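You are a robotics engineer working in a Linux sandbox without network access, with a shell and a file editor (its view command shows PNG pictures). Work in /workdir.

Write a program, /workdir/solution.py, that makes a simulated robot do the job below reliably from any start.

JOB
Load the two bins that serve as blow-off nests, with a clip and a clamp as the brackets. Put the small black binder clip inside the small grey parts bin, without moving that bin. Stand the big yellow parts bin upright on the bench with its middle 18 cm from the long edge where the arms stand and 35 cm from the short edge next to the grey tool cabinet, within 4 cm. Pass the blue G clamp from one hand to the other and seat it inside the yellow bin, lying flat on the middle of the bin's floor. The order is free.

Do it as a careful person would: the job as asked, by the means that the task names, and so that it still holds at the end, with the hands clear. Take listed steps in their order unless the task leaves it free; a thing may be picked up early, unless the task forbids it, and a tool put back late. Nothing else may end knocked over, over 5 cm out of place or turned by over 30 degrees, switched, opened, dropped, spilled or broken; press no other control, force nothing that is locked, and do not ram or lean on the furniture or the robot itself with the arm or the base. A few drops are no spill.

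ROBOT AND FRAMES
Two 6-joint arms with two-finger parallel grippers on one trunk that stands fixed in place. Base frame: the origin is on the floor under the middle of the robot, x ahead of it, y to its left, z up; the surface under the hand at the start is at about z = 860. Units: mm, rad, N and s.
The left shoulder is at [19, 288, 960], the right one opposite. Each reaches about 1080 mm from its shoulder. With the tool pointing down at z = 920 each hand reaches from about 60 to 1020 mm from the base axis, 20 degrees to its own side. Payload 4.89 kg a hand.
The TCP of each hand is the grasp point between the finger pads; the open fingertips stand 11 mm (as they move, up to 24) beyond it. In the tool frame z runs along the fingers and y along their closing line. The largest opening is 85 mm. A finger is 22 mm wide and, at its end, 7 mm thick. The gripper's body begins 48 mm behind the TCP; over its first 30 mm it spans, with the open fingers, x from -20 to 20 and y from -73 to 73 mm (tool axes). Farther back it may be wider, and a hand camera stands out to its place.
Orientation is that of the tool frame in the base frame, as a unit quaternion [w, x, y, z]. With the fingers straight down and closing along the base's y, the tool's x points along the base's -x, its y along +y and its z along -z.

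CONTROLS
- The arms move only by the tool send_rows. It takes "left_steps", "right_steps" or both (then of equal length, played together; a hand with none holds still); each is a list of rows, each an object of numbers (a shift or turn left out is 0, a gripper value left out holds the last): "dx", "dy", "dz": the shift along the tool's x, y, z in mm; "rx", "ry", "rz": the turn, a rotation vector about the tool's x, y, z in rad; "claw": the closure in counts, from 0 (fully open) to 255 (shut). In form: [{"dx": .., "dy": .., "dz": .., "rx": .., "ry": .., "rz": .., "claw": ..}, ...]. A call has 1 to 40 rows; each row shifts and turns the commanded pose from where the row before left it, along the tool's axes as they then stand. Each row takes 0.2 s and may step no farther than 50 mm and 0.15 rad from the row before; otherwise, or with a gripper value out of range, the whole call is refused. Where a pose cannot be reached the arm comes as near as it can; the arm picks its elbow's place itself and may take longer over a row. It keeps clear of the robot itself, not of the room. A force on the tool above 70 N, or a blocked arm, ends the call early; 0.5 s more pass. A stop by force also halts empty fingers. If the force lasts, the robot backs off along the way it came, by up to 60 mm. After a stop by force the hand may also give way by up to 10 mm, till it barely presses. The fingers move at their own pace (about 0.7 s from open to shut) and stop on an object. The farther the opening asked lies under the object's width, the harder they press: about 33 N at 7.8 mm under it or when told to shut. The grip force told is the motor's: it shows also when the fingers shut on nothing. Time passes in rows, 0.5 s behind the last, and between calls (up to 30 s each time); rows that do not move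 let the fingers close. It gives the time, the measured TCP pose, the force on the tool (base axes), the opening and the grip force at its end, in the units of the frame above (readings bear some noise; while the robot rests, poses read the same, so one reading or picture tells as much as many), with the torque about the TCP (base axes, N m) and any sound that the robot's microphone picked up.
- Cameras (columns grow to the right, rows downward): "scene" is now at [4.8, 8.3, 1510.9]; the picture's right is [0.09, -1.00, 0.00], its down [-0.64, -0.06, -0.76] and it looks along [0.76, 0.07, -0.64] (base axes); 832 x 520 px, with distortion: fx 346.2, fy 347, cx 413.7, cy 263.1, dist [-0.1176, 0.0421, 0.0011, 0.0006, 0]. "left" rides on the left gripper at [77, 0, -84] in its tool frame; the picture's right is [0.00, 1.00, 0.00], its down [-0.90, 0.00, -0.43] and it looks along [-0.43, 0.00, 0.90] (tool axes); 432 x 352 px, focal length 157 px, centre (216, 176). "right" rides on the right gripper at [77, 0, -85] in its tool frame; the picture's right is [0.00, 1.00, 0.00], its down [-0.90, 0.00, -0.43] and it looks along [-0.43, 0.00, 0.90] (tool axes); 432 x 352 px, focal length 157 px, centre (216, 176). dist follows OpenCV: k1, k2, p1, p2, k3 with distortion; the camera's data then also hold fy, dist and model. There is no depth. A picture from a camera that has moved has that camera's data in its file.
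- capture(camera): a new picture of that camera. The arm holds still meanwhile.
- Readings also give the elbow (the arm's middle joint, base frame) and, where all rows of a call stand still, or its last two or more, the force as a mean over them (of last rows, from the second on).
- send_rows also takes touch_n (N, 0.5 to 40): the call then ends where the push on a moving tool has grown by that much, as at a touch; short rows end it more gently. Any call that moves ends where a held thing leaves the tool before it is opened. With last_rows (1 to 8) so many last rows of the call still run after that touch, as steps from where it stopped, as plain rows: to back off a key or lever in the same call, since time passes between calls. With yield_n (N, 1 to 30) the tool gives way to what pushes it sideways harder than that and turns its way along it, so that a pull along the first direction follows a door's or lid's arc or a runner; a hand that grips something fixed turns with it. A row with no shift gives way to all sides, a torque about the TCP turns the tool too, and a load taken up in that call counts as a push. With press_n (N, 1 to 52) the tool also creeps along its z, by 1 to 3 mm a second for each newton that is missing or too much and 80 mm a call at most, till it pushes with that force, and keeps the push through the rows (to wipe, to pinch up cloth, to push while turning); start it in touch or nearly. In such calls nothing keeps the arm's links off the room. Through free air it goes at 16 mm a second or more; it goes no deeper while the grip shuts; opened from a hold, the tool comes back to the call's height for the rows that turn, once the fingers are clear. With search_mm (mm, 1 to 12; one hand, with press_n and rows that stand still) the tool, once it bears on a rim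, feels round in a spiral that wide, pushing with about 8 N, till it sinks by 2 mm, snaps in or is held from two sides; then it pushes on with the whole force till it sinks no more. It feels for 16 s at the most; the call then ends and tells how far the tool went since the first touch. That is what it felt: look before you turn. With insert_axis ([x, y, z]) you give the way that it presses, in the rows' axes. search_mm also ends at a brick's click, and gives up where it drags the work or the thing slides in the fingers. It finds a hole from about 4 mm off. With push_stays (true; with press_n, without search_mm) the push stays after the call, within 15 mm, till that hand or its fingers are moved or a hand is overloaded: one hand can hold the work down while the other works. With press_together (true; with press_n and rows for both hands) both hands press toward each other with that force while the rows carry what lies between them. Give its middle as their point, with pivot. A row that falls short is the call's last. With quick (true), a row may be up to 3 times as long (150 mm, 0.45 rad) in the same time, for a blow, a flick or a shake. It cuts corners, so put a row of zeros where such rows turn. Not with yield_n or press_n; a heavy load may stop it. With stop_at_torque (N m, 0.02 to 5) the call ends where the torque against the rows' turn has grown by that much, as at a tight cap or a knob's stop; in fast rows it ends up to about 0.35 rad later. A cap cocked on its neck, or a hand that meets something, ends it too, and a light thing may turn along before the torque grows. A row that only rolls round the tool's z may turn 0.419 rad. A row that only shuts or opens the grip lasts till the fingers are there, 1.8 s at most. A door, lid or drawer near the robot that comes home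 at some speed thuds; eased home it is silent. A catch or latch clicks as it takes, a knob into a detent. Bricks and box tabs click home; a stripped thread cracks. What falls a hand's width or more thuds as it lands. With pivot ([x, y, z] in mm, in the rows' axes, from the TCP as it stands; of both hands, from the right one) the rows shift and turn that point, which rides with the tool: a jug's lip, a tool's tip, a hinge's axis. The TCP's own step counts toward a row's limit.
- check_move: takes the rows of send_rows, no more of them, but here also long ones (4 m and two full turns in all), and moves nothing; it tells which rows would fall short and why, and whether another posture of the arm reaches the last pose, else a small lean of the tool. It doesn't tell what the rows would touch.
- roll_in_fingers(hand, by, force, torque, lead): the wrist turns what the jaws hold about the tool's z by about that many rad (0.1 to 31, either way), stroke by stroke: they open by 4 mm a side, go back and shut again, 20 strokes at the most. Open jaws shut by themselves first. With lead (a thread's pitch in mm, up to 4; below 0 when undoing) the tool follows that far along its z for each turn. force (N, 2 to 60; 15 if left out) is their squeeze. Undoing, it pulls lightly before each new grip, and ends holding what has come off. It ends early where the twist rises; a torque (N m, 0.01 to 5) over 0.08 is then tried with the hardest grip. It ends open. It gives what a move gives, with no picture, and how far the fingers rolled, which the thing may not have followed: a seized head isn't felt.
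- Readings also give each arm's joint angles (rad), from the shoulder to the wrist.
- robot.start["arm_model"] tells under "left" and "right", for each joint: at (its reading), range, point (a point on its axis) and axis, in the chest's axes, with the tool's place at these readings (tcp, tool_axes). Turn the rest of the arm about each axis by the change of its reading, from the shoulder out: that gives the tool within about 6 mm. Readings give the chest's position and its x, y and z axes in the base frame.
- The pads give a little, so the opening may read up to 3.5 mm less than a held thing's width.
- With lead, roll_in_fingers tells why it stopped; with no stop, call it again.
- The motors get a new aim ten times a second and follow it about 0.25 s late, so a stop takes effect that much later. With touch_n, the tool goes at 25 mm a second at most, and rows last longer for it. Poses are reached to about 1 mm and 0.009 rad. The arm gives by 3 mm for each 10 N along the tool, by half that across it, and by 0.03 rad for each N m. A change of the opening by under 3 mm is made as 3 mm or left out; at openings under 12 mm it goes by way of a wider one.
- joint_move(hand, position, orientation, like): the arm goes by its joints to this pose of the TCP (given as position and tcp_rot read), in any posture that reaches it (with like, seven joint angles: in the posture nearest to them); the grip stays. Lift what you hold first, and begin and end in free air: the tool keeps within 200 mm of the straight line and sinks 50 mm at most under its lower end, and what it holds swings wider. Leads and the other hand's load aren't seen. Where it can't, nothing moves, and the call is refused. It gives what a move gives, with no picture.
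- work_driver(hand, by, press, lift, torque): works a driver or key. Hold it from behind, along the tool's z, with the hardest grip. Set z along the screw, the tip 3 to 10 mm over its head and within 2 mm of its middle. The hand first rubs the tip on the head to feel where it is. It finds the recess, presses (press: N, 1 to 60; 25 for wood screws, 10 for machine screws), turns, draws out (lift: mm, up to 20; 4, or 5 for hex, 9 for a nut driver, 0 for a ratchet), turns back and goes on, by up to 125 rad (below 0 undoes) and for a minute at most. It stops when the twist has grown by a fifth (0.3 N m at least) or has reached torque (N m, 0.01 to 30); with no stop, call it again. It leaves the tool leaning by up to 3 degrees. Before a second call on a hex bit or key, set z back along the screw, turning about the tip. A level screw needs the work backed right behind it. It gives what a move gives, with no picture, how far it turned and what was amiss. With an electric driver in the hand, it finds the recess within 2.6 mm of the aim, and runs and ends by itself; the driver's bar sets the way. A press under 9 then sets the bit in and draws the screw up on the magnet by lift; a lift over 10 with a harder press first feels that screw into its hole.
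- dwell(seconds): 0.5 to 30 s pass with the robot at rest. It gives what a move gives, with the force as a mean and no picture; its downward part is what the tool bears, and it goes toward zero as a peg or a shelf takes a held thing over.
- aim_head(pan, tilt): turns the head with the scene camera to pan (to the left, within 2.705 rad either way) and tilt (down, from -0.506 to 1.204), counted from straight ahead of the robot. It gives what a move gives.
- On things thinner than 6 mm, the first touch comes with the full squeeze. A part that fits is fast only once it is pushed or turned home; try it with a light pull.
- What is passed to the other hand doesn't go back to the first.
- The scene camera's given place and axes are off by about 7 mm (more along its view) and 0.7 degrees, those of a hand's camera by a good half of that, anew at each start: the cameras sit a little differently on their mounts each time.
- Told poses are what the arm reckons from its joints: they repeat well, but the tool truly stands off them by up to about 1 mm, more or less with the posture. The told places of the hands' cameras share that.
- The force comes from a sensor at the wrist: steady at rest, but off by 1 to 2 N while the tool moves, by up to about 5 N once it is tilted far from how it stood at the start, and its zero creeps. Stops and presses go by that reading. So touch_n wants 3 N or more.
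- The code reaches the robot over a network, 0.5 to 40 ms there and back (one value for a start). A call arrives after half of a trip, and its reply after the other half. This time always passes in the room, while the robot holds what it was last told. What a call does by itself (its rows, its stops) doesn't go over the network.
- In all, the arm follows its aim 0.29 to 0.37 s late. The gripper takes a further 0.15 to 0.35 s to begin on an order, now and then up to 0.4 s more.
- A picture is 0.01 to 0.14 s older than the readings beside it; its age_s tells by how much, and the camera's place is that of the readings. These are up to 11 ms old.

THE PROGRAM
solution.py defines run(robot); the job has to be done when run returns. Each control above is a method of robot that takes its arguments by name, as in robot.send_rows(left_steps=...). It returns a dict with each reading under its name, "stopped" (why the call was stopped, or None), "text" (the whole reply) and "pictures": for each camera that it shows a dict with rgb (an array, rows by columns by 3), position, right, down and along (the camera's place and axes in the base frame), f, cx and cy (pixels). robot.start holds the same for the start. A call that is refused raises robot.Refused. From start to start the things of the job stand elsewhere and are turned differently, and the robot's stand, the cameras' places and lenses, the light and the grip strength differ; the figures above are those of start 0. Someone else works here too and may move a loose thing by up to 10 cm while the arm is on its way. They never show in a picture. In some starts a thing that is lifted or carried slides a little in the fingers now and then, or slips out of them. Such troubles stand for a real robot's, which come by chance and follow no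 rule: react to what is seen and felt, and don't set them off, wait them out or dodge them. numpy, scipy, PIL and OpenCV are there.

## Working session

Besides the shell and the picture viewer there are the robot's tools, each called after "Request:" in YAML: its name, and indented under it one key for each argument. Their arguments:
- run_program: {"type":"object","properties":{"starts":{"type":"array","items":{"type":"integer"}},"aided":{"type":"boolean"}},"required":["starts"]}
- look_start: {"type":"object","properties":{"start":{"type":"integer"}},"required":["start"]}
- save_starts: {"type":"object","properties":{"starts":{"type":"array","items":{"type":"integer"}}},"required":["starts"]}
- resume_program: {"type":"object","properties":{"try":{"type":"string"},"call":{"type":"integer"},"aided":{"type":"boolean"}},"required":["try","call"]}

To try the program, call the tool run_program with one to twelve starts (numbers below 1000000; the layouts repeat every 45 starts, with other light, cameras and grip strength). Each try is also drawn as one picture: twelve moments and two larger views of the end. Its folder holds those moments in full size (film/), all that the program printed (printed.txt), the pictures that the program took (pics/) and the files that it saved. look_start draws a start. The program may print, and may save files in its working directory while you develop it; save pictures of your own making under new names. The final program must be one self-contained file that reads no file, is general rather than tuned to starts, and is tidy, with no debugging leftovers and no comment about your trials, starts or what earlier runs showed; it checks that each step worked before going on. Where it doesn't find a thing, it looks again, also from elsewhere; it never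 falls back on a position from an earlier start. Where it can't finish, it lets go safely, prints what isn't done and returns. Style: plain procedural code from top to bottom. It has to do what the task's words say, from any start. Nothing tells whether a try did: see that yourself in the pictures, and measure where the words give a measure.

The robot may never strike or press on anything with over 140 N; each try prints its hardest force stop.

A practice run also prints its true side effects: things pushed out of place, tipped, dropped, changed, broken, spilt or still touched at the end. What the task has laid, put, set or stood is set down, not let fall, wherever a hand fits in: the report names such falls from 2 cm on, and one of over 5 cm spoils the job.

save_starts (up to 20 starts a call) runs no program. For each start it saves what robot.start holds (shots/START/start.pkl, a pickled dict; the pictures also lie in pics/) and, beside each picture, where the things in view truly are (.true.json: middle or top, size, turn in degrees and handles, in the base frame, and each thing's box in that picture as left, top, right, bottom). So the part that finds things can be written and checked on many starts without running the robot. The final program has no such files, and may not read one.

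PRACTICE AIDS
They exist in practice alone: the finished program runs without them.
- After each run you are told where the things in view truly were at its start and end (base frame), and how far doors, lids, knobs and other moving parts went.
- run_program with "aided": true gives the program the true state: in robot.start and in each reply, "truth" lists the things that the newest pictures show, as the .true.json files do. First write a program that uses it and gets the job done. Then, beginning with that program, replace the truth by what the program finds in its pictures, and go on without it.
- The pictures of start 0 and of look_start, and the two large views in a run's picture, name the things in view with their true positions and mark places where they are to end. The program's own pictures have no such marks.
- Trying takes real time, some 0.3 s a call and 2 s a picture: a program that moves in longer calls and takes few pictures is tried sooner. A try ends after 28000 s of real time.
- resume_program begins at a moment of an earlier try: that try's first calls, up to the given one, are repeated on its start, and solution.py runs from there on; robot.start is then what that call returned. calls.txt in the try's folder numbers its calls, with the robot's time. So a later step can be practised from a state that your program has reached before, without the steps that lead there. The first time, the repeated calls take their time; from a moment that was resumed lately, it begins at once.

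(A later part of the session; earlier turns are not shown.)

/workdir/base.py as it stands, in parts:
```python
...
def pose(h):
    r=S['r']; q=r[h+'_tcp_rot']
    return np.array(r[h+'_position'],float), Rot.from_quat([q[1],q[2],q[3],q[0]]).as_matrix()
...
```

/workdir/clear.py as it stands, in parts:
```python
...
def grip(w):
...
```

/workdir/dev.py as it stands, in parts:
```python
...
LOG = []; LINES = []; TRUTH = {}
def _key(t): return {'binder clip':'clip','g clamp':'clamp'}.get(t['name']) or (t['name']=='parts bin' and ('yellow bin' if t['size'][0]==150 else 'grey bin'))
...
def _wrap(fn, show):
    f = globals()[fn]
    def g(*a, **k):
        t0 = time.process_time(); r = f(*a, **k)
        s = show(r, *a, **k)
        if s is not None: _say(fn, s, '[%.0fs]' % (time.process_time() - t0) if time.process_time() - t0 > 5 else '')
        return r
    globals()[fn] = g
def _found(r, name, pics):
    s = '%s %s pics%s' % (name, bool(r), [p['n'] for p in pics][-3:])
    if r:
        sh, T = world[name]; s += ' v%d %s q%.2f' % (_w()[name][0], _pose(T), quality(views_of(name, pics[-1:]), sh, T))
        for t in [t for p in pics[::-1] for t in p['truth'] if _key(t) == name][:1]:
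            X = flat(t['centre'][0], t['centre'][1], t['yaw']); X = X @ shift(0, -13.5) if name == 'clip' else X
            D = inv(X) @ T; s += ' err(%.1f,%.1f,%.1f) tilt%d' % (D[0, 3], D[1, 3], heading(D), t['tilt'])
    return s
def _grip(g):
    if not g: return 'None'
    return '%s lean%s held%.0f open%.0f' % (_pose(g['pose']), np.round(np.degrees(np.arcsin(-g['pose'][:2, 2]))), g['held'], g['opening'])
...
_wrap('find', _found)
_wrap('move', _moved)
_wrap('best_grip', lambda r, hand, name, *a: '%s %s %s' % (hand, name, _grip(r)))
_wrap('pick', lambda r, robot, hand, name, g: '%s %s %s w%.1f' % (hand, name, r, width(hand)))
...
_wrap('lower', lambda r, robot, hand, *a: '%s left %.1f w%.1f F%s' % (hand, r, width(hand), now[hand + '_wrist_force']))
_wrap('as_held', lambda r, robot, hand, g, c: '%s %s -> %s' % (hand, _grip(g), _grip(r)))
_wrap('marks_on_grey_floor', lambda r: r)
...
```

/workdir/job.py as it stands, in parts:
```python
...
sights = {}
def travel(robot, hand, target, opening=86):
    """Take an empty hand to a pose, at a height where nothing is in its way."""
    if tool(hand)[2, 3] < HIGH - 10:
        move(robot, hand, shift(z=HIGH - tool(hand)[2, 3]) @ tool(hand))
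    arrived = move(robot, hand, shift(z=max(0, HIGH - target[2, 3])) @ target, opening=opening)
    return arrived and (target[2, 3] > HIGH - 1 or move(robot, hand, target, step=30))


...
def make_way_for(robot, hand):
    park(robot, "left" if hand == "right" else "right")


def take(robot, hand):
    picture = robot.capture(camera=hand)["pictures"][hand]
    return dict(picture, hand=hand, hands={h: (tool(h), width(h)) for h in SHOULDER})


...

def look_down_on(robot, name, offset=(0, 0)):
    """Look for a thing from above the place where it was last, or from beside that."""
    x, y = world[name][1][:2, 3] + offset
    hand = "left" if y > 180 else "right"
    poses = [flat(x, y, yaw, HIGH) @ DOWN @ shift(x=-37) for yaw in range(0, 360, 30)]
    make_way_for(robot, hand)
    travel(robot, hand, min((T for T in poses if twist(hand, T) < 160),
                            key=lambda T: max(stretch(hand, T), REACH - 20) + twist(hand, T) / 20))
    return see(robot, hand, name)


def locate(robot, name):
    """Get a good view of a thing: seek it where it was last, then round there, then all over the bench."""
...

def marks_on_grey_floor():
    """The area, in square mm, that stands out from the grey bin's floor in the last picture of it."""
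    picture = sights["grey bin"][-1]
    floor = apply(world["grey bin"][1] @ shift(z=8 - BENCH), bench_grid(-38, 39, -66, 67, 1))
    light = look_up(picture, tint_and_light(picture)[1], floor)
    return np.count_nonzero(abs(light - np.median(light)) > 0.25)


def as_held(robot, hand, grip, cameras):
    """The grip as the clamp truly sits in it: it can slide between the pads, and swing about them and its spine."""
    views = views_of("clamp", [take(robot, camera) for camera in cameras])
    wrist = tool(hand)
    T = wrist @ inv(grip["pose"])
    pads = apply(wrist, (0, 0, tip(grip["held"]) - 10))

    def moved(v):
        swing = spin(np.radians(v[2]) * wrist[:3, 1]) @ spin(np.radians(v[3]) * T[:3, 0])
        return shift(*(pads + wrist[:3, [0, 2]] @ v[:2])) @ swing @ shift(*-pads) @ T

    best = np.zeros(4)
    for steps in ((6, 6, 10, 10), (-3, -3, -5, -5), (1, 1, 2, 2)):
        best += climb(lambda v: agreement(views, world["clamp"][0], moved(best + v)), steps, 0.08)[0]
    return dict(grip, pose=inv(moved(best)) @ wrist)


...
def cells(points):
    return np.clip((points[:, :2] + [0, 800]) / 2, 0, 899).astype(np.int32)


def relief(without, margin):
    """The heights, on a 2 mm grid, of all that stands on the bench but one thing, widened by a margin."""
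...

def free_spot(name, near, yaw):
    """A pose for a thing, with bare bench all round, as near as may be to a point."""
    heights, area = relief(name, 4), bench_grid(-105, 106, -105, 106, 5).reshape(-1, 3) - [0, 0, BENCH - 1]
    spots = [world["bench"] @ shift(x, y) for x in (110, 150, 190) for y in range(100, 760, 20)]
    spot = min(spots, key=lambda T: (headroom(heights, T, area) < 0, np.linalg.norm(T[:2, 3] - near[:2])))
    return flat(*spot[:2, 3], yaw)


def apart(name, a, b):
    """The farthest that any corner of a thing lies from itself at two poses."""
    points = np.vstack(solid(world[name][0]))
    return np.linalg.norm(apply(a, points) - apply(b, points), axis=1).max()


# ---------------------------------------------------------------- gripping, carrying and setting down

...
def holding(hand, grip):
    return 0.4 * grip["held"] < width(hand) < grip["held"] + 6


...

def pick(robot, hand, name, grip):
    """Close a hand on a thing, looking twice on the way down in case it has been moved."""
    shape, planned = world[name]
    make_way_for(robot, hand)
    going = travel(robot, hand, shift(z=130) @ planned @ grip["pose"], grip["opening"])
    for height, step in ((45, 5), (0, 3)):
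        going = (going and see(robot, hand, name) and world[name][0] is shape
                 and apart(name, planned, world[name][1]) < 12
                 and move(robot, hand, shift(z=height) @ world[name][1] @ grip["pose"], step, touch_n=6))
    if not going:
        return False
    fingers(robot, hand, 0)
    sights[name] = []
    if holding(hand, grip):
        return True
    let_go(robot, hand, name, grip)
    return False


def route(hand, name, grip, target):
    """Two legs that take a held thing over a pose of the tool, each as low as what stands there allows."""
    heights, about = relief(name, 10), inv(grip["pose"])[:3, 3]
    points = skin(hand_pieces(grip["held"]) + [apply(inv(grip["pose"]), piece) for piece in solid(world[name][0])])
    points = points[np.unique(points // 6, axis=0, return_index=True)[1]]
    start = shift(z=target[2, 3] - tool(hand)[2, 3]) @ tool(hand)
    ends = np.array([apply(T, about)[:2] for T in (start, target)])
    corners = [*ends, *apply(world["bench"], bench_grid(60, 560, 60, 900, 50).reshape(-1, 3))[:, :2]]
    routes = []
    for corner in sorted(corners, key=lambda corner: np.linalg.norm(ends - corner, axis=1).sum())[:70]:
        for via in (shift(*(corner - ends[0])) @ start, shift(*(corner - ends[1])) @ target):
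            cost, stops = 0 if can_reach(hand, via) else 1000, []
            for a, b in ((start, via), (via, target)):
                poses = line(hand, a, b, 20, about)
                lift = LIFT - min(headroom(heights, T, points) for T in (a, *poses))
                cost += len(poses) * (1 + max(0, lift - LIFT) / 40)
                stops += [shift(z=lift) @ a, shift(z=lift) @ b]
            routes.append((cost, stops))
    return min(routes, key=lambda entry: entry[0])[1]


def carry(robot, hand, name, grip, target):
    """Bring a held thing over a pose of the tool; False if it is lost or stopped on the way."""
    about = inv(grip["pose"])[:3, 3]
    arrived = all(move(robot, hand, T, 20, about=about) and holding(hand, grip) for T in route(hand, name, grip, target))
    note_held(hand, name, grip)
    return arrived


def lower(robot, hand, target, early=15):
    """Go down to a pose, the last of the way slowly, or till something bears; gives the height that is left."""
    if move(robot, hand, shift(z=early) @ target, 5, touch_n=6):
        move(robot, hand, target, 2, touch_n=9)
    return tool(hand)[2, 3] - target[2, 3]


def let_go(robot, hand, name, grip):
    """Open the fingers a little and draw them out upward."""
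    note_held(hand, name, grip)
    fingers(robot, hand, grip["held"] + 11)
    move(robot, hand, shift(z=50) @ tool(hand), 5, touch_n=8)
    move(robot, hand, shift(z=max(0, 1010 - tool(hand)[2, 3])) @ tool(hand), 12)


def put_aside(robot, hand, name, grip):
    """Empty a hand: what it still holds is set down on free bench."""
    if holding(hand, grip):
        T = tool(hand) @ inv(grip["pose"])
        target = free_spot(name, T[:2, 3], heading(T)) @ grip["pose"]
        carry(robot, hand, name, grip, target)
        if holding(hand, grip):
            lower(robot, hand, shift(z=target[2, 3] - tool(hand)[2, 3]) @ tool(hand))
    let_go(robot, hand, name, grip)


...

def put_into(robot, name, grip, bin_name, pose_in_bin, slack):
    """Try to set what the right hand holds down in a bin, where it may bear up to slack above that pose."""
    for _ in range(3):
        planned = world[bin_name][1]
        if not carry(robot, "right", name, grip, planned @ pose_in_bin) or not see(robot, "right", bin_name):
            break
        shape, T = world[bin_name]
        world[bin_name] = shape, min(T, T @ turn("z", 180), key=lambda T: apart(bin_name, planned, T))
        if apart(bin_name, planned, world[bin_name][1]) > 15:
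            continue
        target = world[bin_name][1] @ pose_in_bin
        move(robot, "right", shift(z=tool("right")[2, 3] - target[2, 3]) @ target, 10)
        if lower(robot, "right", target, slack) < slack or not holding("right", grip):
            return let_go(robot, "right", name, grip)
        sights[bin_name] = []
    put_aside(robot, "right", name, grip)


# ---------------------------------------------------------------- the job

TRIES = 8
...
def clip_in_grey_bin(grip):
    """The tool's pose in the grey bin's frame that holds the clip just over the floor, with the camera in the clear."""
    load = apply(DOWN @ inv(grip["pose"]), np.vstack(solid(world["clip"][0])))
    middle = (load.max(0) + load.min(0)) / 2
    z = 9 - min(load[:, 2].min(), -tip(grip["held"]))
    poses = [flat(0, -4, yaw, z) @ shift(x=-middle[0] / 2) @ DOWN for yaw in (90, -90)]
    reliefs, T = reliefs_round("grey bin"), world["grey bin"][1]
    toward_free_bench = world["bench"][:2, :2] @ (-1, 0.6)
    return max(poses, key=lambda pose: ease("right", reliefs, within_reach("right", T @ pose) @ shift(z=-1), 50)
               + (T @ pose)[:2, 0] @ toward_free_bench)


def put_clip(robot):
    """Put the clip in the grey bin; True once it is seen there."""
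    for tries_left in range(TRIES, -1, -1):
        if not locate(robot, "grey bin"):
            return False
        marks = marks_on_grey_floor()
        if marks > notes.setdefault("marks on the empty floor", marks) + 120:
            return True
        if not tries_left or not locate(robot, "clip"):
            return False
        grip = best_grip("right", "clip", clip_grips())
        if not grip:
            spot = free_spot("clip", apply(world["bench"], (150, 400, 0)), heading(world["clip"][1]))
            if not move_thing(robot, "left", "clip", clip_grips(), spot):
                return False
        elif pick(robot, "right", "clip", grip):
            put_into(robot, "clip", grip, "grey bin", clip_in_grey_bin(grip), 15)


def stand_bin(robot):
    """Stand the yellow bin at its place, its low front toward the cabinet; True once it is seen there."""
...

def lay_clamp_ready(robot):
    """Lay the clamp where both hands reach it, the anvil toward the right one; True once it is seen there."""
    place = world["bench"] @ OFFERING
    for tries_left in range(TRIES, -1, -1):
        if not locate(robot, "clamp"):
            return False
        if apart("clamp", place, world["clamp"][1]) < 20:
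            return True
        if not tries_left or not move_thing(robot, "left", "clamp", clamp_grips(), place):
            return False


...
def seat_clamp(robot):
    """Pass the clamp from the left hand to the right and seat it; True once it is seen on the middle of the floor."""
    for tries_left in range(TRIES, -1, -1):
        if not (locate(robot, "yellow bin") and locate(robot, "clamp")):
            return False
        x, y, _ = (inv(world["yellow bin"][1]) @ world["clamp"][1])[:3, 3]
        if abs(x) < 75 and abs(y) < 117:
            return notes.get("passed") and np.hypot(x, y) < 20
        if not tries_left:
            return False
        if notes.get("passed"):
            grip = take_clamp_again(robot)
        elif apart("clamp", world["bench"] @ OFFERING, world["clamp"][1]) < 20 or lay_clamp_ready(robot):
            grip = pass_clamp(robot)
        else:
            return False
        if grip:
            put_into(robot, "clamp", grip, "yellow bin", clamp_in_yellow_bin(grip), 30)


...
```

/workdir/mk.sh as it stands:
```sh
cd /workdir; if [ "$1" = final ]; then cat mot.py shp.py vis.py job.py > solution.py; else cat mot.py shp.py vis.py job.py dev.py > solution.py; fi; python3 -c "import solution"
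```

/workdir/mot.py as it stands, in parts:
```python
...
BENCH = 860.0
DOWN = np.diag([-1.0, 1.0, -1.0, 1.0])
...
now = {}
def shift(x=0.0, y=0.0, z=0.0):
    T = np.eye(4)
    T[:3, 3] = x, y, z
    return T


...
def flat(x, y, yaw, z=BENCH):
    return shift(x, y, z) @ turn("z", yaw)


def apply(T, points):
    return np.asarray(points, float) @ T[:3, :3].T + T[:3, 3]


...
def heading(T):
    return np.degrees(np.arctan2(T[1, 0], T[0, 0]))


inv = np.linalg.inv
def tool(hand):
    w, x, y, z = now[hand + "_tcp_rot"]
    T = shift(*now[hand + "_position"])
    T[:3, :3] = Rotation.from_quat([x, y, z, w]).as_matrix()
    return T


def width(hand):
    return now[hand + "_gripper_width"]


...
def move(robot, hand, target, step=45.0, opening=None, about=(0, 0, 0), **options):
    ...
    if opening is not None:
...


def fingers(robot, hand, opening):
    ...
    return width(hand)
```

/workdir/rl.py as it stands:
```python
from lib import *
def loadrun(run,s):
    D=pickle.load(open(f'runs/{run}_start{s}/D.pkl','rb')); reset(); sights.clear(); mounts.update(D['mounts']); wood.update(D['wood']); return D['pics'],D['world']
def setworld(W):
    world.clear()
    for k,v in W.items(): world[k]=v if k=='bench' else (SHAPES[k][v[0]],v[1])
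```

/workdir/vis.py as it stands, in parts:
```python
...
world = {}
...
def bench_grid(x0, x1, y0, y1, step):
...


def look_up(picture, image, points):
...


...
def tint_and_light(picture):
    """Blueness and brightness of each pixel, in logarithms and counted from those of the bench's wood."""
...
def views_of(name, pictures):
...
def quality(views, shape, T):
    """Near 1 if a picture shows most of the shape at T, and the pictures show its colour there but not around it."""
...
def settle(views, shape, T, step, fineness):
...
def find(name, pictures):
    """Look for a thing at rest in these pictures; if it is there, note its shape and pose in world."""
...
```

```bash
cd /workdir && python3 - <<'E'
s=open('job.py').read()
s=s.replace("shift(x=-middle[0] / 2) @ DOWN for yaw in (90, -90)]","shift(x=-middle[0] / 2) @ DOWN for yaw in (0, 180)]")
old=s[s.index('def marks_on_grey_floor'):s.index('def as_held')]
new='''def marks_on_grey_floor():
    """The area, in square mm, that stands out from the shading of the grey bin's floor in its last picture."""
    picture, floor = sights["grey bin"][-1], bench_grid(-38, 39, -66, 67, 1)
    light = look_up(picture, tint_and_light(picture)[1], apply(world["grey bin"][1] @ shift(z=8 - BENCH), floor)).ravel()
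    x, y = floor.reshape(-1, 3)[:, :2].T / 50
    terms = np.c_[x ** 0, x, y, x * y, x ** 2, y ** 2, x ** 4, y ** 4]
    shading = least_squares(lambda v: terms @ v - light, np.r_[np.median(light), np.zeros(7)], loss="cauchy", f_scale=0.05)
    return np.count_nonzero(abs(shading.fun) > 0.2)


'''
s=s.replace(old,new)
s=s.replace('''    """Empty a hand: what it still holds is set down on free bench."""
    if holding(hand, grip):''','''    """Empty a hand: what it still holds is set down on free bench."""
    fingers(robot, hand, 0)
    if holding(hand, grip):''')
s=s.replace('''    return 0.4 * grip["held"] < width(hand) < grip["held"] + 6''','''    return 0.4 * grip["held"] < width(hand) < grip["held"] + 6 and "left the tool" not in (now["stopped"] or "")''')
open('job.py','w').write(s)
d=open('dev.py').read()
d=d.replace("""_wrap('as_held', lambda r, robot, hand, g, c: '%s %s -> %s' % (hand, _grip(g), _grip(r)))""",
"""def _held(r, robot, hand, g, c):
    s = '%s %s -> %s' % (hand, _grip(g), _grip(r))
    for t in [t for t in LOG[-1]['truth'] + LOG[-2]['truth'] if _key(t) == 'clamp'][:1]:
        for q in (g, r): s += ' err%s' % np.round(apply(tool(hand) @ inv(q['pose']), (0, 0, 13.4)) - t['centre'], 1)
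        s += ' tilt%d' % t['tilt']
    return s
_wrap('as_held', _held)""")
open('dev.py','w').write(d)
E
cat > t8.py <<'E'
from rl import *
for s,ns in ((0,(8,12)),(8,(8,15,19))):
    P,W=loadrun('010',s)
    for n in ns:
        setworld(P[n+1]['world']); sights['grey bin']=[P[n]]; print(marks_on_grey_floor())
E
python3 t8.py; python3 t7.py | grep marks; sh mk.sh
```

```text
82
87
80
79
85
marks 167
marks 808
marks 1067
marks 861
marks 1470
marks 107
```

Request:
run_program:
  starts: [0,8,3]
  aided: true

```text
start 0: the program ran to its end; ended at 510 s after 237 calls; force stops 0; side effects: none; picture: runs/011_start0/film.png
truly, at the start (base frame, mm): binder clip middle [398.0, 11.0, 868.0], turned -105.0 degrees; parts bin middle [825.0, -263.0, 897.0], turned 0.0 degrees; parts bin middle [466.0, -171.0, 922.0], turned -169.0 degrees; workbench front strip top [460.0, 500.0, 860.0], turned -90.0 degrees; g clamp middle [476.0, 394.0, 873.0], turned -35.0 degrees; small hex key middle [642.0, 119.0, 861.0], turned -75.0 degrees; blue disc right wing middle [645.0, 148.0, 861.0], turned to -0.0 degrees (shut 0.0, open 50.0); blue scoring disc middle [651.0, 181.0, 861.0], turned -50.0 degrees; blue disc right tip middle [669.0, 140.0, 861.0], turned to -0.0 degrees (shut 0.0, open 50.0); blue disc left wing middle [685.0, 181.0, 861.0], turned to -0.0 degrees (shut 0.0, open 50.0); blue disc left tip middle [689.0, 156.0, 861.0], turned to -0.0 degrees (shut 0.0, open 50.0)
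truly, at the end (base frame, mm): parts bin middle [825.0, -263.0, 897.0], turned 0.0 degrees; parts bin middle [508.0, 2.0, 923.0], turned 0.0 degrees; workbench front strip top [460.0, 500.0, 860.0], turned -90.0 degrees; g clamp middle [506.0, 0.0, 877.0], turned -90.0 degrees; yellow disc left wing middle [626.0, -109.0, 861.0], turned to -0.0 degrees (shut 0.0, open 50.0); light test card middle [635.0, 830.0, 860.0], its own corners [[608.0, 873.0, 860.0], [614.0, 783.0, 860.0], [662.0, 787.0, 860.0], [656.0, 876.0, 860.0]], 100% lying open; yellow scoring disc middle [657.0, -120.0, 861.0], turned 110.0 degrees
truly, parts that move: blue disc right wing turns from 0 (shut) to 50 (open) degrees: -0 at the start, -0 to -0 on the way, -0 at the end; blue disc right tip turns from 0 (shut) to 50 (open) degrees: -0 at the start, -0 to -0 on the way, -0 at the end; blue disc left wing turns from 0 (shut) to 50 (open) degrees: -0 at the start, -0 to -0 on the way, -0 at the end; blue disc left tip turns from 0 (shut) to 50 (open) degrees: -0 at the start, -0 to -0 on the way, -0 at the end; yellow disc left wing turns from 0 (shut) to 50 (open) degrees: -0 at the start, -0 to -0 on the way, -0 at the end; hand wheel turns from 0 (shut) to 360 (open) degrees: -0 at the start, -0 to -0 on the way, -0 at the end; right anvil wheel turns from 0 (shut) to 360 (open) degrees: -0 at the start, -0 to -0 on the way, -0 at the end; yellow disc left tip turns from 0 (shut) to 50 (open) degrees: -0 at the start, -0 to -0 on the way, -0 at the end

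start 8: the program ran to its end; ended at 313 s after 140 calls; force stops 0; side effects: none; picture: runs/011_start8/film.png
truly, at the start (base frame, mm): binder clip middle [509.0, 76.0, 868.0], turned 5.0 degrees; parts bin middle [903.0, -229.0, 897.0], turned 91.0 degrees; parts bin middle [474.0, -177.0, 922.0], turned 135.0 degrees; workbench front strip top [460.0, 450.0, 860.0], turned -90.0 degrees; g clamp middle [494.0, 379.0, 873.0], turned 28.0 degrees; yellow disc left wing middle [626.0, -159.0, 861.0], turned to -0.0 degrees (shut 0.0, open 50.0); yellow disc left tip middle [630.0, -134.0, 861.0], turned to -0.0 degrees (shut 0.0, open 50.0); yellow scoring disc middle [657.0, -170.0, 861.0], turned 110.0 degrees; yellow disc right tip middle [655.0, -125.0, 861.0], turned to -0.0 degrees (shut 0.0, open 50.0); yellow disc right wing middle [674.0, -141.0, 861.0], turned to -0.0 degrees (shut 0.0, open 50.0); small hex key middle [642.0, 69.0, 861.0], turned -75.0 degrees; blue disc right wing middle [645.0, 98.0, 861.0], turned to -0.0 degrees (shut 0.0, open 50.0); blue scoring disc middle [651.0, 131.0, 861.0], turned -50.0 degrees; blue disc right tip middle [669.0, 90.0, 861.0], turned to -0.0 degrees (shut 0.0, open 50.0); blue disc left wing middle [685.0, 131.0, 861.0], turned to -0.0 degrees (shut 0.0, open 50.0); blue disc left tip middle [689.0, 106.0, 861.0], turned to -0.0 degrees (shut 0.0, open 50.0)
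truly, at the end (base frame, mm): binder clip middle [906.0, -224.0, 876.0], turned 2.0 degrees; parts bin middle [903.0, -229.0, 897.0], turned 91.0 degrees; parts bin middle [510.0, -51.0, 922.0], turned 0.0 degrees; workbench front strip top [460.0, 450.0, 860.0], turned -90.0 degrees; g clamp middle [506.0, -52.0, 877.0], turned -90.0 degrees; yellow disc left wing middle [626.0, -159.0, 861.0], turned to -0.0 degrees (shut 0.0, open 50.0); light test card middle [635.0, 780.0, 860.0], its own corners [[608.0, 823.0, 860.0], [614.0, 733.0, 860.0], [662.0, 737.0, 860.0], [656.0, 826.0, 860.0]], 100% lying open; yellow scoring disc middle [657.0, -170.0, 861.0], turned 110.0 degrees; yellow disc left tip middle [630.0, -134.0, 861.0], turned to -0.0 degrees (shut 0.0, open 50.0); yellow disc right tip middle [655.0, -125.0, 861.0], turned to -0.0 degrees (shut 0.0, open 50.0); yellow disc right wing middle [674.0, -141.0, 861.0], turned to -0.0 degrees (shut 0.0, open 50.0)
truly, parts that move: yellow disc left wing turns from 0 (shut) to 50 (open) degrees: -0 at the start, -0 to -0 on the way, -0 at the end; yellow disc left tip turns from 0 (shut) to 50 (open) degrees: -0 at the start, -0 to -0 on the way, -0 at the end; yellow disc right tip turns from 0 (shut) to 50 (open) degrees: -0 at the start, -0 to -0 on the way, -0 at the end; yellow disc right wing turns from 0 (shut) to 50 (open) degrees: -0 at the start, -0 to -0 on the way, -0 at the end; blue disc right wing turns from 0 (shut) to 50 (open) degrees: -0 at the start, -0 to -0 on the way, -0 at the end; blue disc right tip turns from 0 (shut) to 50 (open) degrees: -0 at the start, -0 to -0 on the way, -0 at the end; blue disc left wing turns from 0 (shut) to 50 (open) degrees: -0 at the start, -0 to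 -0 on the way, -0 at the end; blue disc left tip turns from 0 (shut) to 50 (open) degrees: -0 at the start, -0 to -0 on the way, -0 at the end

start 3: the program ran to its end; ended at 328 s after 150 calls; force stops 0; side effects: none; picture: runs/011_start3/film.png
truly, at the start (base frame, mm): binder clip middle [341.0, 134.0, 868.0], turned -66.0 degrees; parts bin middle [735.0, -233.0, 897.0], turned 161.0 degrees; parts bin middle [370.0, -211.0, 922.0], turned -12.0 degrees; workbench front strip top [410.0, 500.0, 860.0], turned -90.0 degrees; g clamp middle [382.0, 425.0, 873.0], turned 96.0 degrees; yellow disc left wing middle [576.0, -109.0, 861.0], turned to -0.0 degrees (shut 0.0, open 50.0); yellow disc left tip middle [580.0, -84.0, 861.0], turned to -0.0 degrees (shut 0.0, open 50.0); yellow scoring disc middle [607.0, -120.0, 861.0], turned 110.0 degrees; yellow disc right tip middle [605.0, -75.0, 861.0], turned to -0.0 degrees (shut 0.0, open 50.0); yellow disc right wing middle [624.0, -91.0, 861.0], turned to -0.0 degrees (shut 0.0, open 50.0)
truly, at the end (base frame, mm): binder clip middle [745.0, -232.0, 875.0], turned -109.0 degrees; parts bin middle [735.0, -233.0, 897.0], turned 161.0 degrees; parts bin middle [458.0, -2.0, 923.0], turned 0.0 degrees; workbench front strip top [410.0, 500.0, 860.0], turned -90.0 degrees; g clamp middle [454.0, -3.0, 877.0], turned -90.0 degrees; yellow disc left wing middle [576.0, -109.0, 861.0], turned to -0.0 degrees (shut 0.0, open 50.0); yellow scoring disc middle [607.0, -120.0, 861.0], turned 110.0 degrees; left anvil wheel middle [750.0, 639.0, 912.0], turned to -0.0 degrees (shut 0.0, open 360.0); yellow disc left tip middle [580.0, -84.0, 861.0], turned to -0.0 degrees (shut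 0.0, open 50.0); plain shaft middle [750.0, 500.0, 912.0], turned to -0.0 degrees (shut 0.0, open 360.0); grooved roller middle [750.0, 491.0, 912.0], turned to -0.0 degrees (shut 0.0, open 360.0); roller sleeve middle [750.0, 491.0, 912.0], slid to 0.0 (shut 0.0, open 55.0); yellow disc right wing middle [624.0, -91.0, 861.0], turned to -0.0 degrees (shut 0.0, open 50.0)
truly, parts that move: yellow disc left wing turns from 0 (shut) to 50 (open) degrees: -0 at the start, -0 to -0 on the way, -0 at the end; yellow disc left tip turns from 0 (shut) to 50 (open) degrees: -0 at the start, -0 to -0 on the way, -0 at the end; yellow disc right tip turns from 0 (shut) to 50 (open) degrees: -0 at the start, -0 to -0 on the way, -0 at the end; yellow disc right wing turns from 0 (shut) to 50 (open) degrees: -0 at the start, -0 to -0 on the way, -0 at the end; blue disc right wing turns from 0 (shut) to 50 (open) degrees: -0 at the start, -0 to -0 on the way, -0 at the end; blue disc left wing turns from 0 (shut) to 50 (open) degrees: -0 at the start, -0 to -0 on the way, -0 at the end; blue disc right tip turns from 0 (shut) to 50 (open) degrees: -0 at the start, -0 to -0 on the way, -0 at the end; blue disc left tip turns from 0 (shut) to 50 (open) degrees: -0 at the start, -0 to -0 on the way, -0 at the end
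```

```bash
cd /workdir; cat runs/011_start0/log.txt | cut -c1-170
```

```text
   32 look_round ==  
   32 find yellow bin True pics[5, 6, 7] v0 (466,-170,860|-169) q0.91 err(0.1,-1.3,-0.2) tilt0 
   32 find grey bin True pics[5, 6, 7] v0 (829,-268,860|1) q0.92 err(3.6,-4.9,1.1) tilt0 
   32 find clamp True pics[5, 6, 7] v0 (475,394,860|-35) q0.88 err(-1.0,-0.3,0.2) tilt0 
   32 find clip True pics[5, 6, 7] v1 (385,15,860|74) q0.96 err(-0.3,-0.2,179.1) tilt0 
   47 find grey bin True pics[8] v0 (825,-263,860|-0) q0.96 err(-0.3,0.0,-0.1) tilt0 
   47 marks_on_grey_floor 85 
   51 move right to (417,33,1105|-150) off [ 1.5  2.9 -2.8] 1deg w85.3 F[-0.2, -0.3, 0.2]  
   51 find clip True pics[9] v1 (384,14,860|74) q0.98 err(0.4,-0.7,179.3) tilt0 
   51 best_grip right clip (0,6,27|90) lean[ 0. 15.] held32 open54 
   56 find clip True pics[9, 10] v0 (384,15,860|-106) q0.96 err(-0.1,-0.5,-0.8) tilt0 
   56 pick right clip False w54.5 
   62 find grey bin True pics[8, 11] v0 (825,-263,860|-0) q0.96 err(-0.2,0.3,-0.0) tilt0 
   62 marks_on_grey_floor 80 
   66 find clip True pics[9, 10, 12] v0 (385,15,860|-106) q0.94 err(-0.3,-0.2,-0.6) tilt0 
   66 best_grip right clip (0,0,25|-90) lean[-0. -0.] held32 open42 
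   71 find clip True pics[10, 12, 13] v0 (385,15,860|-106) q0.95 err(-0.3,-0.5,-0.7) tilt0 
   76 find clip True pics[12, 13, 14] v0 (384,15,860|-105) q0.98 err(-0.2,-0.5,-0.2) tilt0 
   83 pick right clip True w31.9 
   83 route (385,15,917|165) (589,59,917|180) (589,59,995|180) (819,-267,995|180) 
   90 move right to (589,59,995|180) off [-0.2 -0.4  0.2] 0deg w0.0 F[-0.2, -0.3, -0.1] stopped in row 6 (right hand): the held thing left the tool; the commanded pose is
   90 carry clip False w0.0 
   97 put_aside == None 
  101 find grey bin True pics[8, 11, 15] v0 (825,-263,860|0) q0.96 err(-0.2,0.1,0.0) tilt0 
  101 marks_on_grey_floor 77 
  105 find clip True pics[16] v1 (639,61,860|114) q0.91 err(-0.8,20.1,-175.4) tilt97 
  107 find clip True pics[16, 17] v1 (638,60,860|111) q0.92 err(-0.4,19.3,-178.0) tilt97 
  107 best_grip right clip (0,0,25|90) lean[-0. -0.] held32 open54 
  111 find clip True pics[16, 17, 18] v1 (639,60,860|111) q0.94 err(-0.3,19.8,-178.2) tilt97 
  116 find clip True pics[17, 18, 19] v1 (636,59,860|-69) q0.90 err(0.1,17.0,2.2) tilt97 
  116 pick right clip False w53.1 
  123 find grey bin True pics[11, 15, 20] v0 (825,-263,860|0) q0.96 err(-0.2,0.1,0.1) tilt0 
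  123 marks_on_grey_floor 89 
  127 find clip True pics[18, 19, 21] v0 (639,60,860|-71) q0.78 err(-0.0,20.1,0.2) tilt97 
  127 best_grip right clip (0,0,25|-90) lean[-0. -0.] held32 open54 
  132 find clip True pics[19, 21, 22] v0 (639,60,860|-70) q0.81 err(-0.2,20.1,1.0) tilt97 
  138 find clip True pics[21, 22, 23] v0 (639,60,860|-70) q0.93 err(-0.1,20.2,0.6) tilt97 
  146 pick right clip True w31.9 
  146 route (639,61,917|-160) (739,-141,917|-180) (739,-141,995|-180) (819,-267,995|-180) 
  156 carry clip True w31.9 
  156 find grey bin True pics[15, 20, 24] v0 (826,-263,860|0) q0.95 err(0.8,-0.5,0.1) tilt0 
  164 lower right left 0.0 w31.9 F[-0.1, -0.1, 0.0] 
  175 find grey bin True pics[20, 24, 25] v0 (826,-264,860|0) q0.96 err(0.7,-0.5,0.0) tilt0 
  175 marks_on_grey_floor 766 
  175 put_clip == True [16s]
  181 find clamp True pics[26] v0 (475,394,860|-35) q0.93 err(-1.2,-0.5,-0.0) tilt0 
  181 best_grip left clamp (6,12,16|180) lean[-0. -0.] held76 open86 
  186 find clamp True pics[26, 27] v0 (475,394,860|-35) q0.96 err(-0.9,-0.3,0.3) tilt0 
  192 find clamp True pics[26, 27, 28] v0 (475,394,860|-35) q0.97 err(-0.9,-0.3,0.3) tilt0 
  199 pick left clamp True w76.8 
  199 route (487,400,907|145) (487,400,907|145) (487,400,907|145) (502,323,907|90) 
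  206 carry clamp True w76.3 
  210 lower left left 0.5 w76.3 F[0.0, 0.5, -3.3] 
  222 find clamp True pics[29] v0 (490,329,860|-89) q0.94 err(-1.5,-0.1,-0.5) tilt0 
  222 lay_clamp_ready == True 
  228 find yellow bin True pics[30] v0 (466,-169,860|-169) q0.95 err(-0.8,-1.7,-0.3) tilt0 
  228 best_grip right yellow bin (-74,0,123|-90) lean[-0. -0.] held3 open40 
  232 find yellow bin True pics[30, 31] v0 (467,-170,860|-169) q0.97 err(-0.8,-1.3,-0.4) tilt0 
  237 find yellow bin True pics[30, 31, 32] v0 (466,-170,860|-169) q0.99 err(-0.5,-1.0,-0.1) tilt0 
  244 pick right yellow bin True w3.2 
  244 route (539,-155,1016|101) (436,-1,1016|-90) (436,-1,1015|-90) (436,-1,1015|-90) 
  255 carry yellow bin True w2.9 
  259 lower right left 0.5 w2.9 F[0.5, -0.3, -1.2] 
  269 find yellow bin True pics[33] v0 (510,2,860|-0) q0.95 err(1.6,0.4,-0.2) tilt0 
  269 stand_bin == True 
  270 find yellow bin True pics[33, 34] v0 (509,3,860|-0) q0.95 err(1.5,0.8,-0.2) tilt0 
  276 find clamp True pics[29, 35] v0 (490,329,860|-89) q0.93 err(-1.5,-0.1,-0.5) tilt0 
  284 find clamp True pics[29, 35, 36] v0 (490,329,860|-88) q0.94 err(-1.9,0.4,-0.3) tilt0 
  291 find clamp True pics[35, 36, 37] v0 (491,329,860|-88) q0.89 err(-1.5,0.6,-0.1) tilt0 
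  300 pick left clamp True w76.0 [5s]
  308 move left to (503,334,938|92) off [-0.4 -0.4 -1.2] 0deg w40.0 F[-0.4, 0.0, -0.3] stopped in row 10 (left hand): the held thing left the tool; the commanded pose is 
  316 pass_clamp == False [5s]
  327 find yellow bin True pics[33, 34, 38] v0 (509,3,860|-0) q0.94 err(1.5,0.8,-0.2) tilt0 
  333 find clamp True pics[39] v0 (492,329,860|-92) q0.94 err(-1.3,-0.5,-0.6) tilt0 
  340 find clamp True pics[39, 40] v0 (492,330,860|-91) q0.94 err(-2.1,0.1,-0.0) tilt0 
  346 find clamp False pics[41] 
  346 pick left clamp False w85.3 
  346 pass_clamp == False 
  356 find yellow bin True pics[34, 38, 42] v0 (509,2,860|-0) q0.95 err(1.5,0.3,-0.2) tilt0 
  362 find clamp True pics[43] v0 (568,374,860|-84) q0.87 err(-1.4,-0.3,-0.5) tilt0 
  364 find clamp True pics[43, 44] v0 (567,375,860|-83) q0.93 err(-1.6,-0.4,-0.1) tilt0 
  366 find clamp True pics[43, 44, 45] v0 (567,374,860|-83) q0.92 err(-1.5,-0.5,-0.2) tilt0 
  366 best_grip left clamp (6,12,16|-0) lean[-0. -0.] held76 open86 
  374 find clamp True pics[44, 45, 46] v0 (567,374,860|-83) q0.95 err(-1.3,-0.4,0.1) tilt0 
  380 find clamp True pics[45, 46, 47] v0 (568,374,860|-83) q0.96 err(-0.8,-0.3,0.2) tilt0 
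  387 pick left clamp True w76.3 
  387 route (580,369,907|-83) (580,369,907|-83) (580,369,907|-83) (502,323,907|-90) 
  392 carry clamp True w76.3 
  397 lower left left 0.8 w76.3 F[-0.5, 0.3, -1.5] 
  409 find clamp True pics[48] v0 (491,328,860|-89) q0.93 err(-1.4,-0.1,-0.0) tilt0 
  409 lay_clamp_ready == True [6s]
  416 find clamp True pics[48, 49] v0 (491,329,860|-89) q0.95 err(-1.7,0.0,0.2) tilt0 
  422 find clamp True pics[48, 49, 50] v0 (491,328,860|-89) q0.89 err(-1.4,0.2,0.4) tilt0 
  431 pick left clamp True w76.0 
  439 as_held left (-6,12,19|180) lean[-40.  -0.] held76 open86 -> (-8,12,19|178) lean[-40.  -2.] held76 open86 err[-0.7  2.5  0.2] err[-0.7  0.5  0.3] tilt0 
  451 as_held right (31,36,23|3) lean[ 12. -12.] held21 open42 -> (29,35,25|3) lean[ 12. -15.] held21 open42 err[-0.5  2.5  0.1] err[0.3 0.4 0.7] tilt0 
  457 pass_clamp == True [5s]
  457 route (528,300,921|-86) (527,281,921|-86) (527,281,1050|-86) (536,-26,1050|-86) 
  467 carry clamp True w20.9 
  467 find yellow bin True pics[38, 42, 55] v0 (510,1,860|-0) q0.87 err(1.7,-0.8,-0.4) tilt0 
  480 move right to (536,-28,885|-86) off [ 1.  -0.8  7.6] 0deg w20.9 F[-1.3, -0.7, -3.8] stopped in row 16 (right hand): the force on the tool changed by as much as was 
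  480 lower right left 7.6 w20.9 F[-1.3, -0.7, -3.8] 
  492 find yellow bin True pics[42, 55, 56] v0 (510,1,860|-0) q0.93 err(1.8,-0.8,-0.3) tilt0 
  494 find clamp True pics[57] v0 (507,0,860|-90) q0.87 err(-0.1,0.7,-0.4) tilt0 
  494 seat_clamp == True [28s]
  498 find grey bin True pics[24, 25, 58] v0 (826,-263,860|0) q0.96 err(0.7,-0.5,0.0) tilt0 
  498 marks_on_grey_floor 741 
  498 put_clip == True 
  502 find yellow bin True pics[55, 56, 59] v0 (510,1,860|-0) q0.94 err(1.5,-0.7,-0.2) tilt0 
  502 stand_bin == True 
  504 find yellow bin True pics[56, 59, 60] v0 (509,2,860|-0) q0.93 err(1.1,0.4,-0.1) tilt0 
  506 find clamp True pics[57, 61] v0 (506,1,860|-90) q0.87 err(-0.6,-0.2,-0.1) tilt0 
  506 seat_clamp == True 
```

View /workdir/runs/011_start0/film.png

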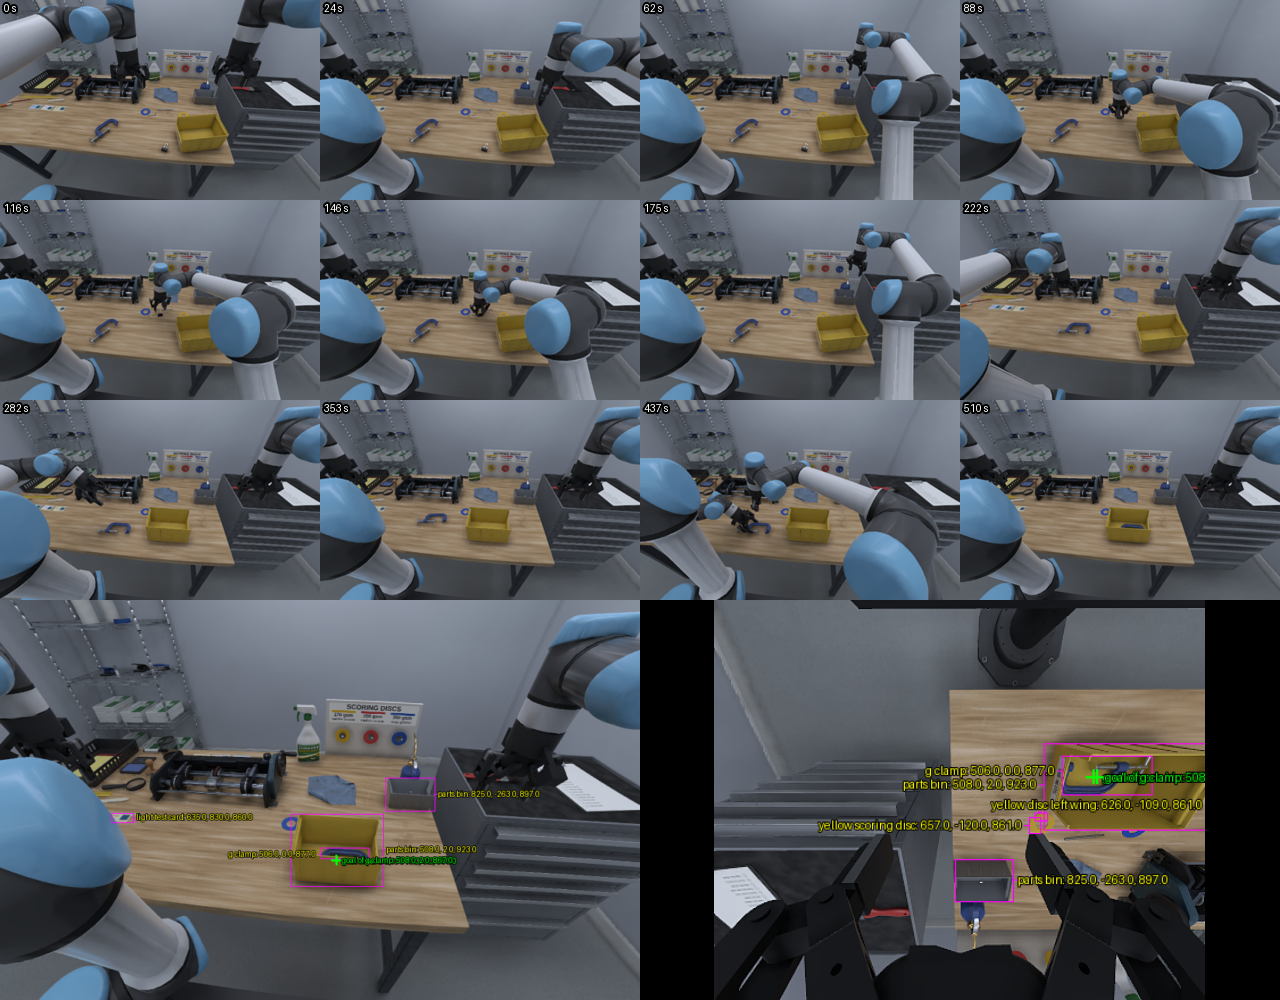

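```bash
cd /workdir && python3 - <<'E'
s=open('job.py').read()
def sub(a,b,new):
    global s
    s=s[:s.index(a)]+new+s[s.index(b):]
def rep(a,b):
    global s
    assert a in s,a
    s=s.replace(a,b)
rep('''def look_down_on(''','''def still_there(robot, hand, name):
    """Check in a new picture that a thing is where it was, and refine its pose."""
    shape, before = world[name]
    sights[name] = sights[name][-2:] + [take(robot, hand)]
    views = views_of(name, sights[name])
    T = settle(views[-1:], shape, before, 4, 0.05)[2]
    if quality(views[-1:], shape, T) < 0.6 or apart(name, before, T) > 12:
        sights[name] = sights[name][-1:]
        return False
    world[name] = settle(views, shape, T, 2, 0.03)[1:]
    return True


def look_down_on(''')
a=s[s.index('def apart('):s.index('# ---------------------------------------------------------------- gripping')]
s=s.replace(a,'')
rep('def still_there(',a+'def still_there(')
sub('def free_spot(','# ---------------------------------------------------------------- gripping','''def free_spot(name, near, yaw):
    """A pose for a thing with bare bench all round it, not far from a point."""
    room = 2 * cv2.distanceTransform((relief(name, 2) == BENCH).astype(np.uint8), cv2.DIST_L2, 5)
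    spots = apply(world["bench"], bench_grid(110, 200, 100, 760, 20).reshape(-1, 3))
    columns, rows = cells(spots).T
    scores = np.minimum(room[rows, columns], 170) - np.linalg.norm(spots[:, :2] - near[:2], axis=1) / 5
    return flat(*spots[scores.argmax(), :2], yaw)


''')
sub('def pick(','def route(','''def pick(robot, hand, name, grip):
    """Close a hand on a thing, looking twice on the way down in case it has been moved."""
    make_way_for(robot, hand)
    if not travel(robot, hand, shift(z=130) @ world[name][1] @ grip["pose"], grip["opening"]):
        return False
    for height, step in ((45, 5), (0, 3)):
        if not still_there(robot, hand, name):
            return False
        target = shift(z=height) @ world[name][1] @ grip["pose"]
        if not move(robot, hand, target, step, touch_n=6) and tool(hand)[2, 3] > target[2, 3] + 4:
            return False
    fingers(robot, hand, 0)
    sights[name] = []
    if holding(hand, grip):
        return True
    let_go(robot, hand, name, grip)
    return False


''')
rep('def put_aside(robot, hand, name, grip):','def put_aside(robot, hand, name, grip, near):')
rep('''    """Empty a hand: what it still holds is set down on free bench."""''','''    """Empty a hand: what it still holds is set down on free bench near a pose."""''')
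rep('''        T = tool(hand) @ inv(grip["pose"])
        target = free_spot(name, T[:2, 3], heading(T)) @ grip["pose"]
''','''        target = free_spot(name, near[:2, 3], heading(near)) @ grip["pose"]
''')
rep('''            put_aside(robot, hand, name, grip)
    return grip is not None''','''            put_aside(robot, hand, name, grip, world[name][1])
    return grip is not None''')
sub('def put_into(','# ---------------------------------------------------------------- the job','''def put_into(robot, name, grip, bin_name, pose_in_bin, slack):
    """Try to set what the right hand holds down in a bin, where it may bear up to slack above that pose."""
    origin = world[name][1]
    for _ in range(2):
        if not carry(robot, "right", name, grip, world[bin_name][1] @ pose_in_bin):
            break
        if not still_there(robot, "right", bin_name):
            find(bin_name, sights[bin_name])
            break
        target = world[bin_name][1] @ pose_in_bin
        move(robot, "right", shift(z=tool("right")[2, 3] - target[2, 3]) @ target, 10)
        if lower(robot, "right", target, slack) < slack or not holding("right", grip):
            return let_go(robot, "right", name, grip)
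        sights[bin_name] = []
    put_aside(robot, "right", name, grip, origin)


''')
rep('''        if not tries_left or not locate(robot, "clip"):
            return False
''','''        if 0 < tries_left < TRIES:
            locate(robot, "yellow bin")
        if not tries_left or not locate(robot, "clip"):
            return False
''')
rep('''        if not (locate(robot, "yellow bin") and locate(robot, "clamp")):
            return False
''','''        if not (stand_bin(robot) and locate(robot, "clamp")):
            return False
''')
rep('''    lay_clamp_ready(robot)
    stand_bin(robot)
    seat_clamp(robot)
''','''    lay_clamp_ready(robot)
    seat_clamp(robot)
''')
open('job.py','w').write(s)
d=open('dev.py').read()
d=d.replace("_wrap('move', _moved)","_wrap('move', _moved)\n_wrap('still_there', lambda r, robot, hand, name: _found(r, name, sights[name]))")
open('dev.py','w').write(d)
E
cat > rep.py <<'E'
import sys,glob,re
for d in sorted(glob.glob(f'runs/{sys.argv[1]}_start*'),key=lambda d:int(d.split('start')[1])):
    try: L=open(d+'/log.txt').read().split('\n')
    except: print(d,'no log'); continue
    print('==',d,L[-1].split()[0] if L[-1] else '')
    for l in L:
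        m=re.search(r'err\((.*?),(.*?),(.*?)\) tilt(\d+)',l)
        bad=m and 'pics[5, 6, 7]' not in l and int(m[4])<20 and (max(abs(float(m[1])),abs(float(m[2])))>4 or 5<abs(float(m[3]))<(174 if 'clip' in l else 181))
        lo=re.search(r'lower \w+ left (\S+)',l)
        if bad or 'False' in l or 'None' in l or 'Error' in l or (lo and float(lo[1])>11) or (' move ' in l and ('force on the tool changed' not in l)) or (m and int(m[4])>3):
            print('  ',l[:150])
E
sh mk.sh
```

```text
(no output)
```

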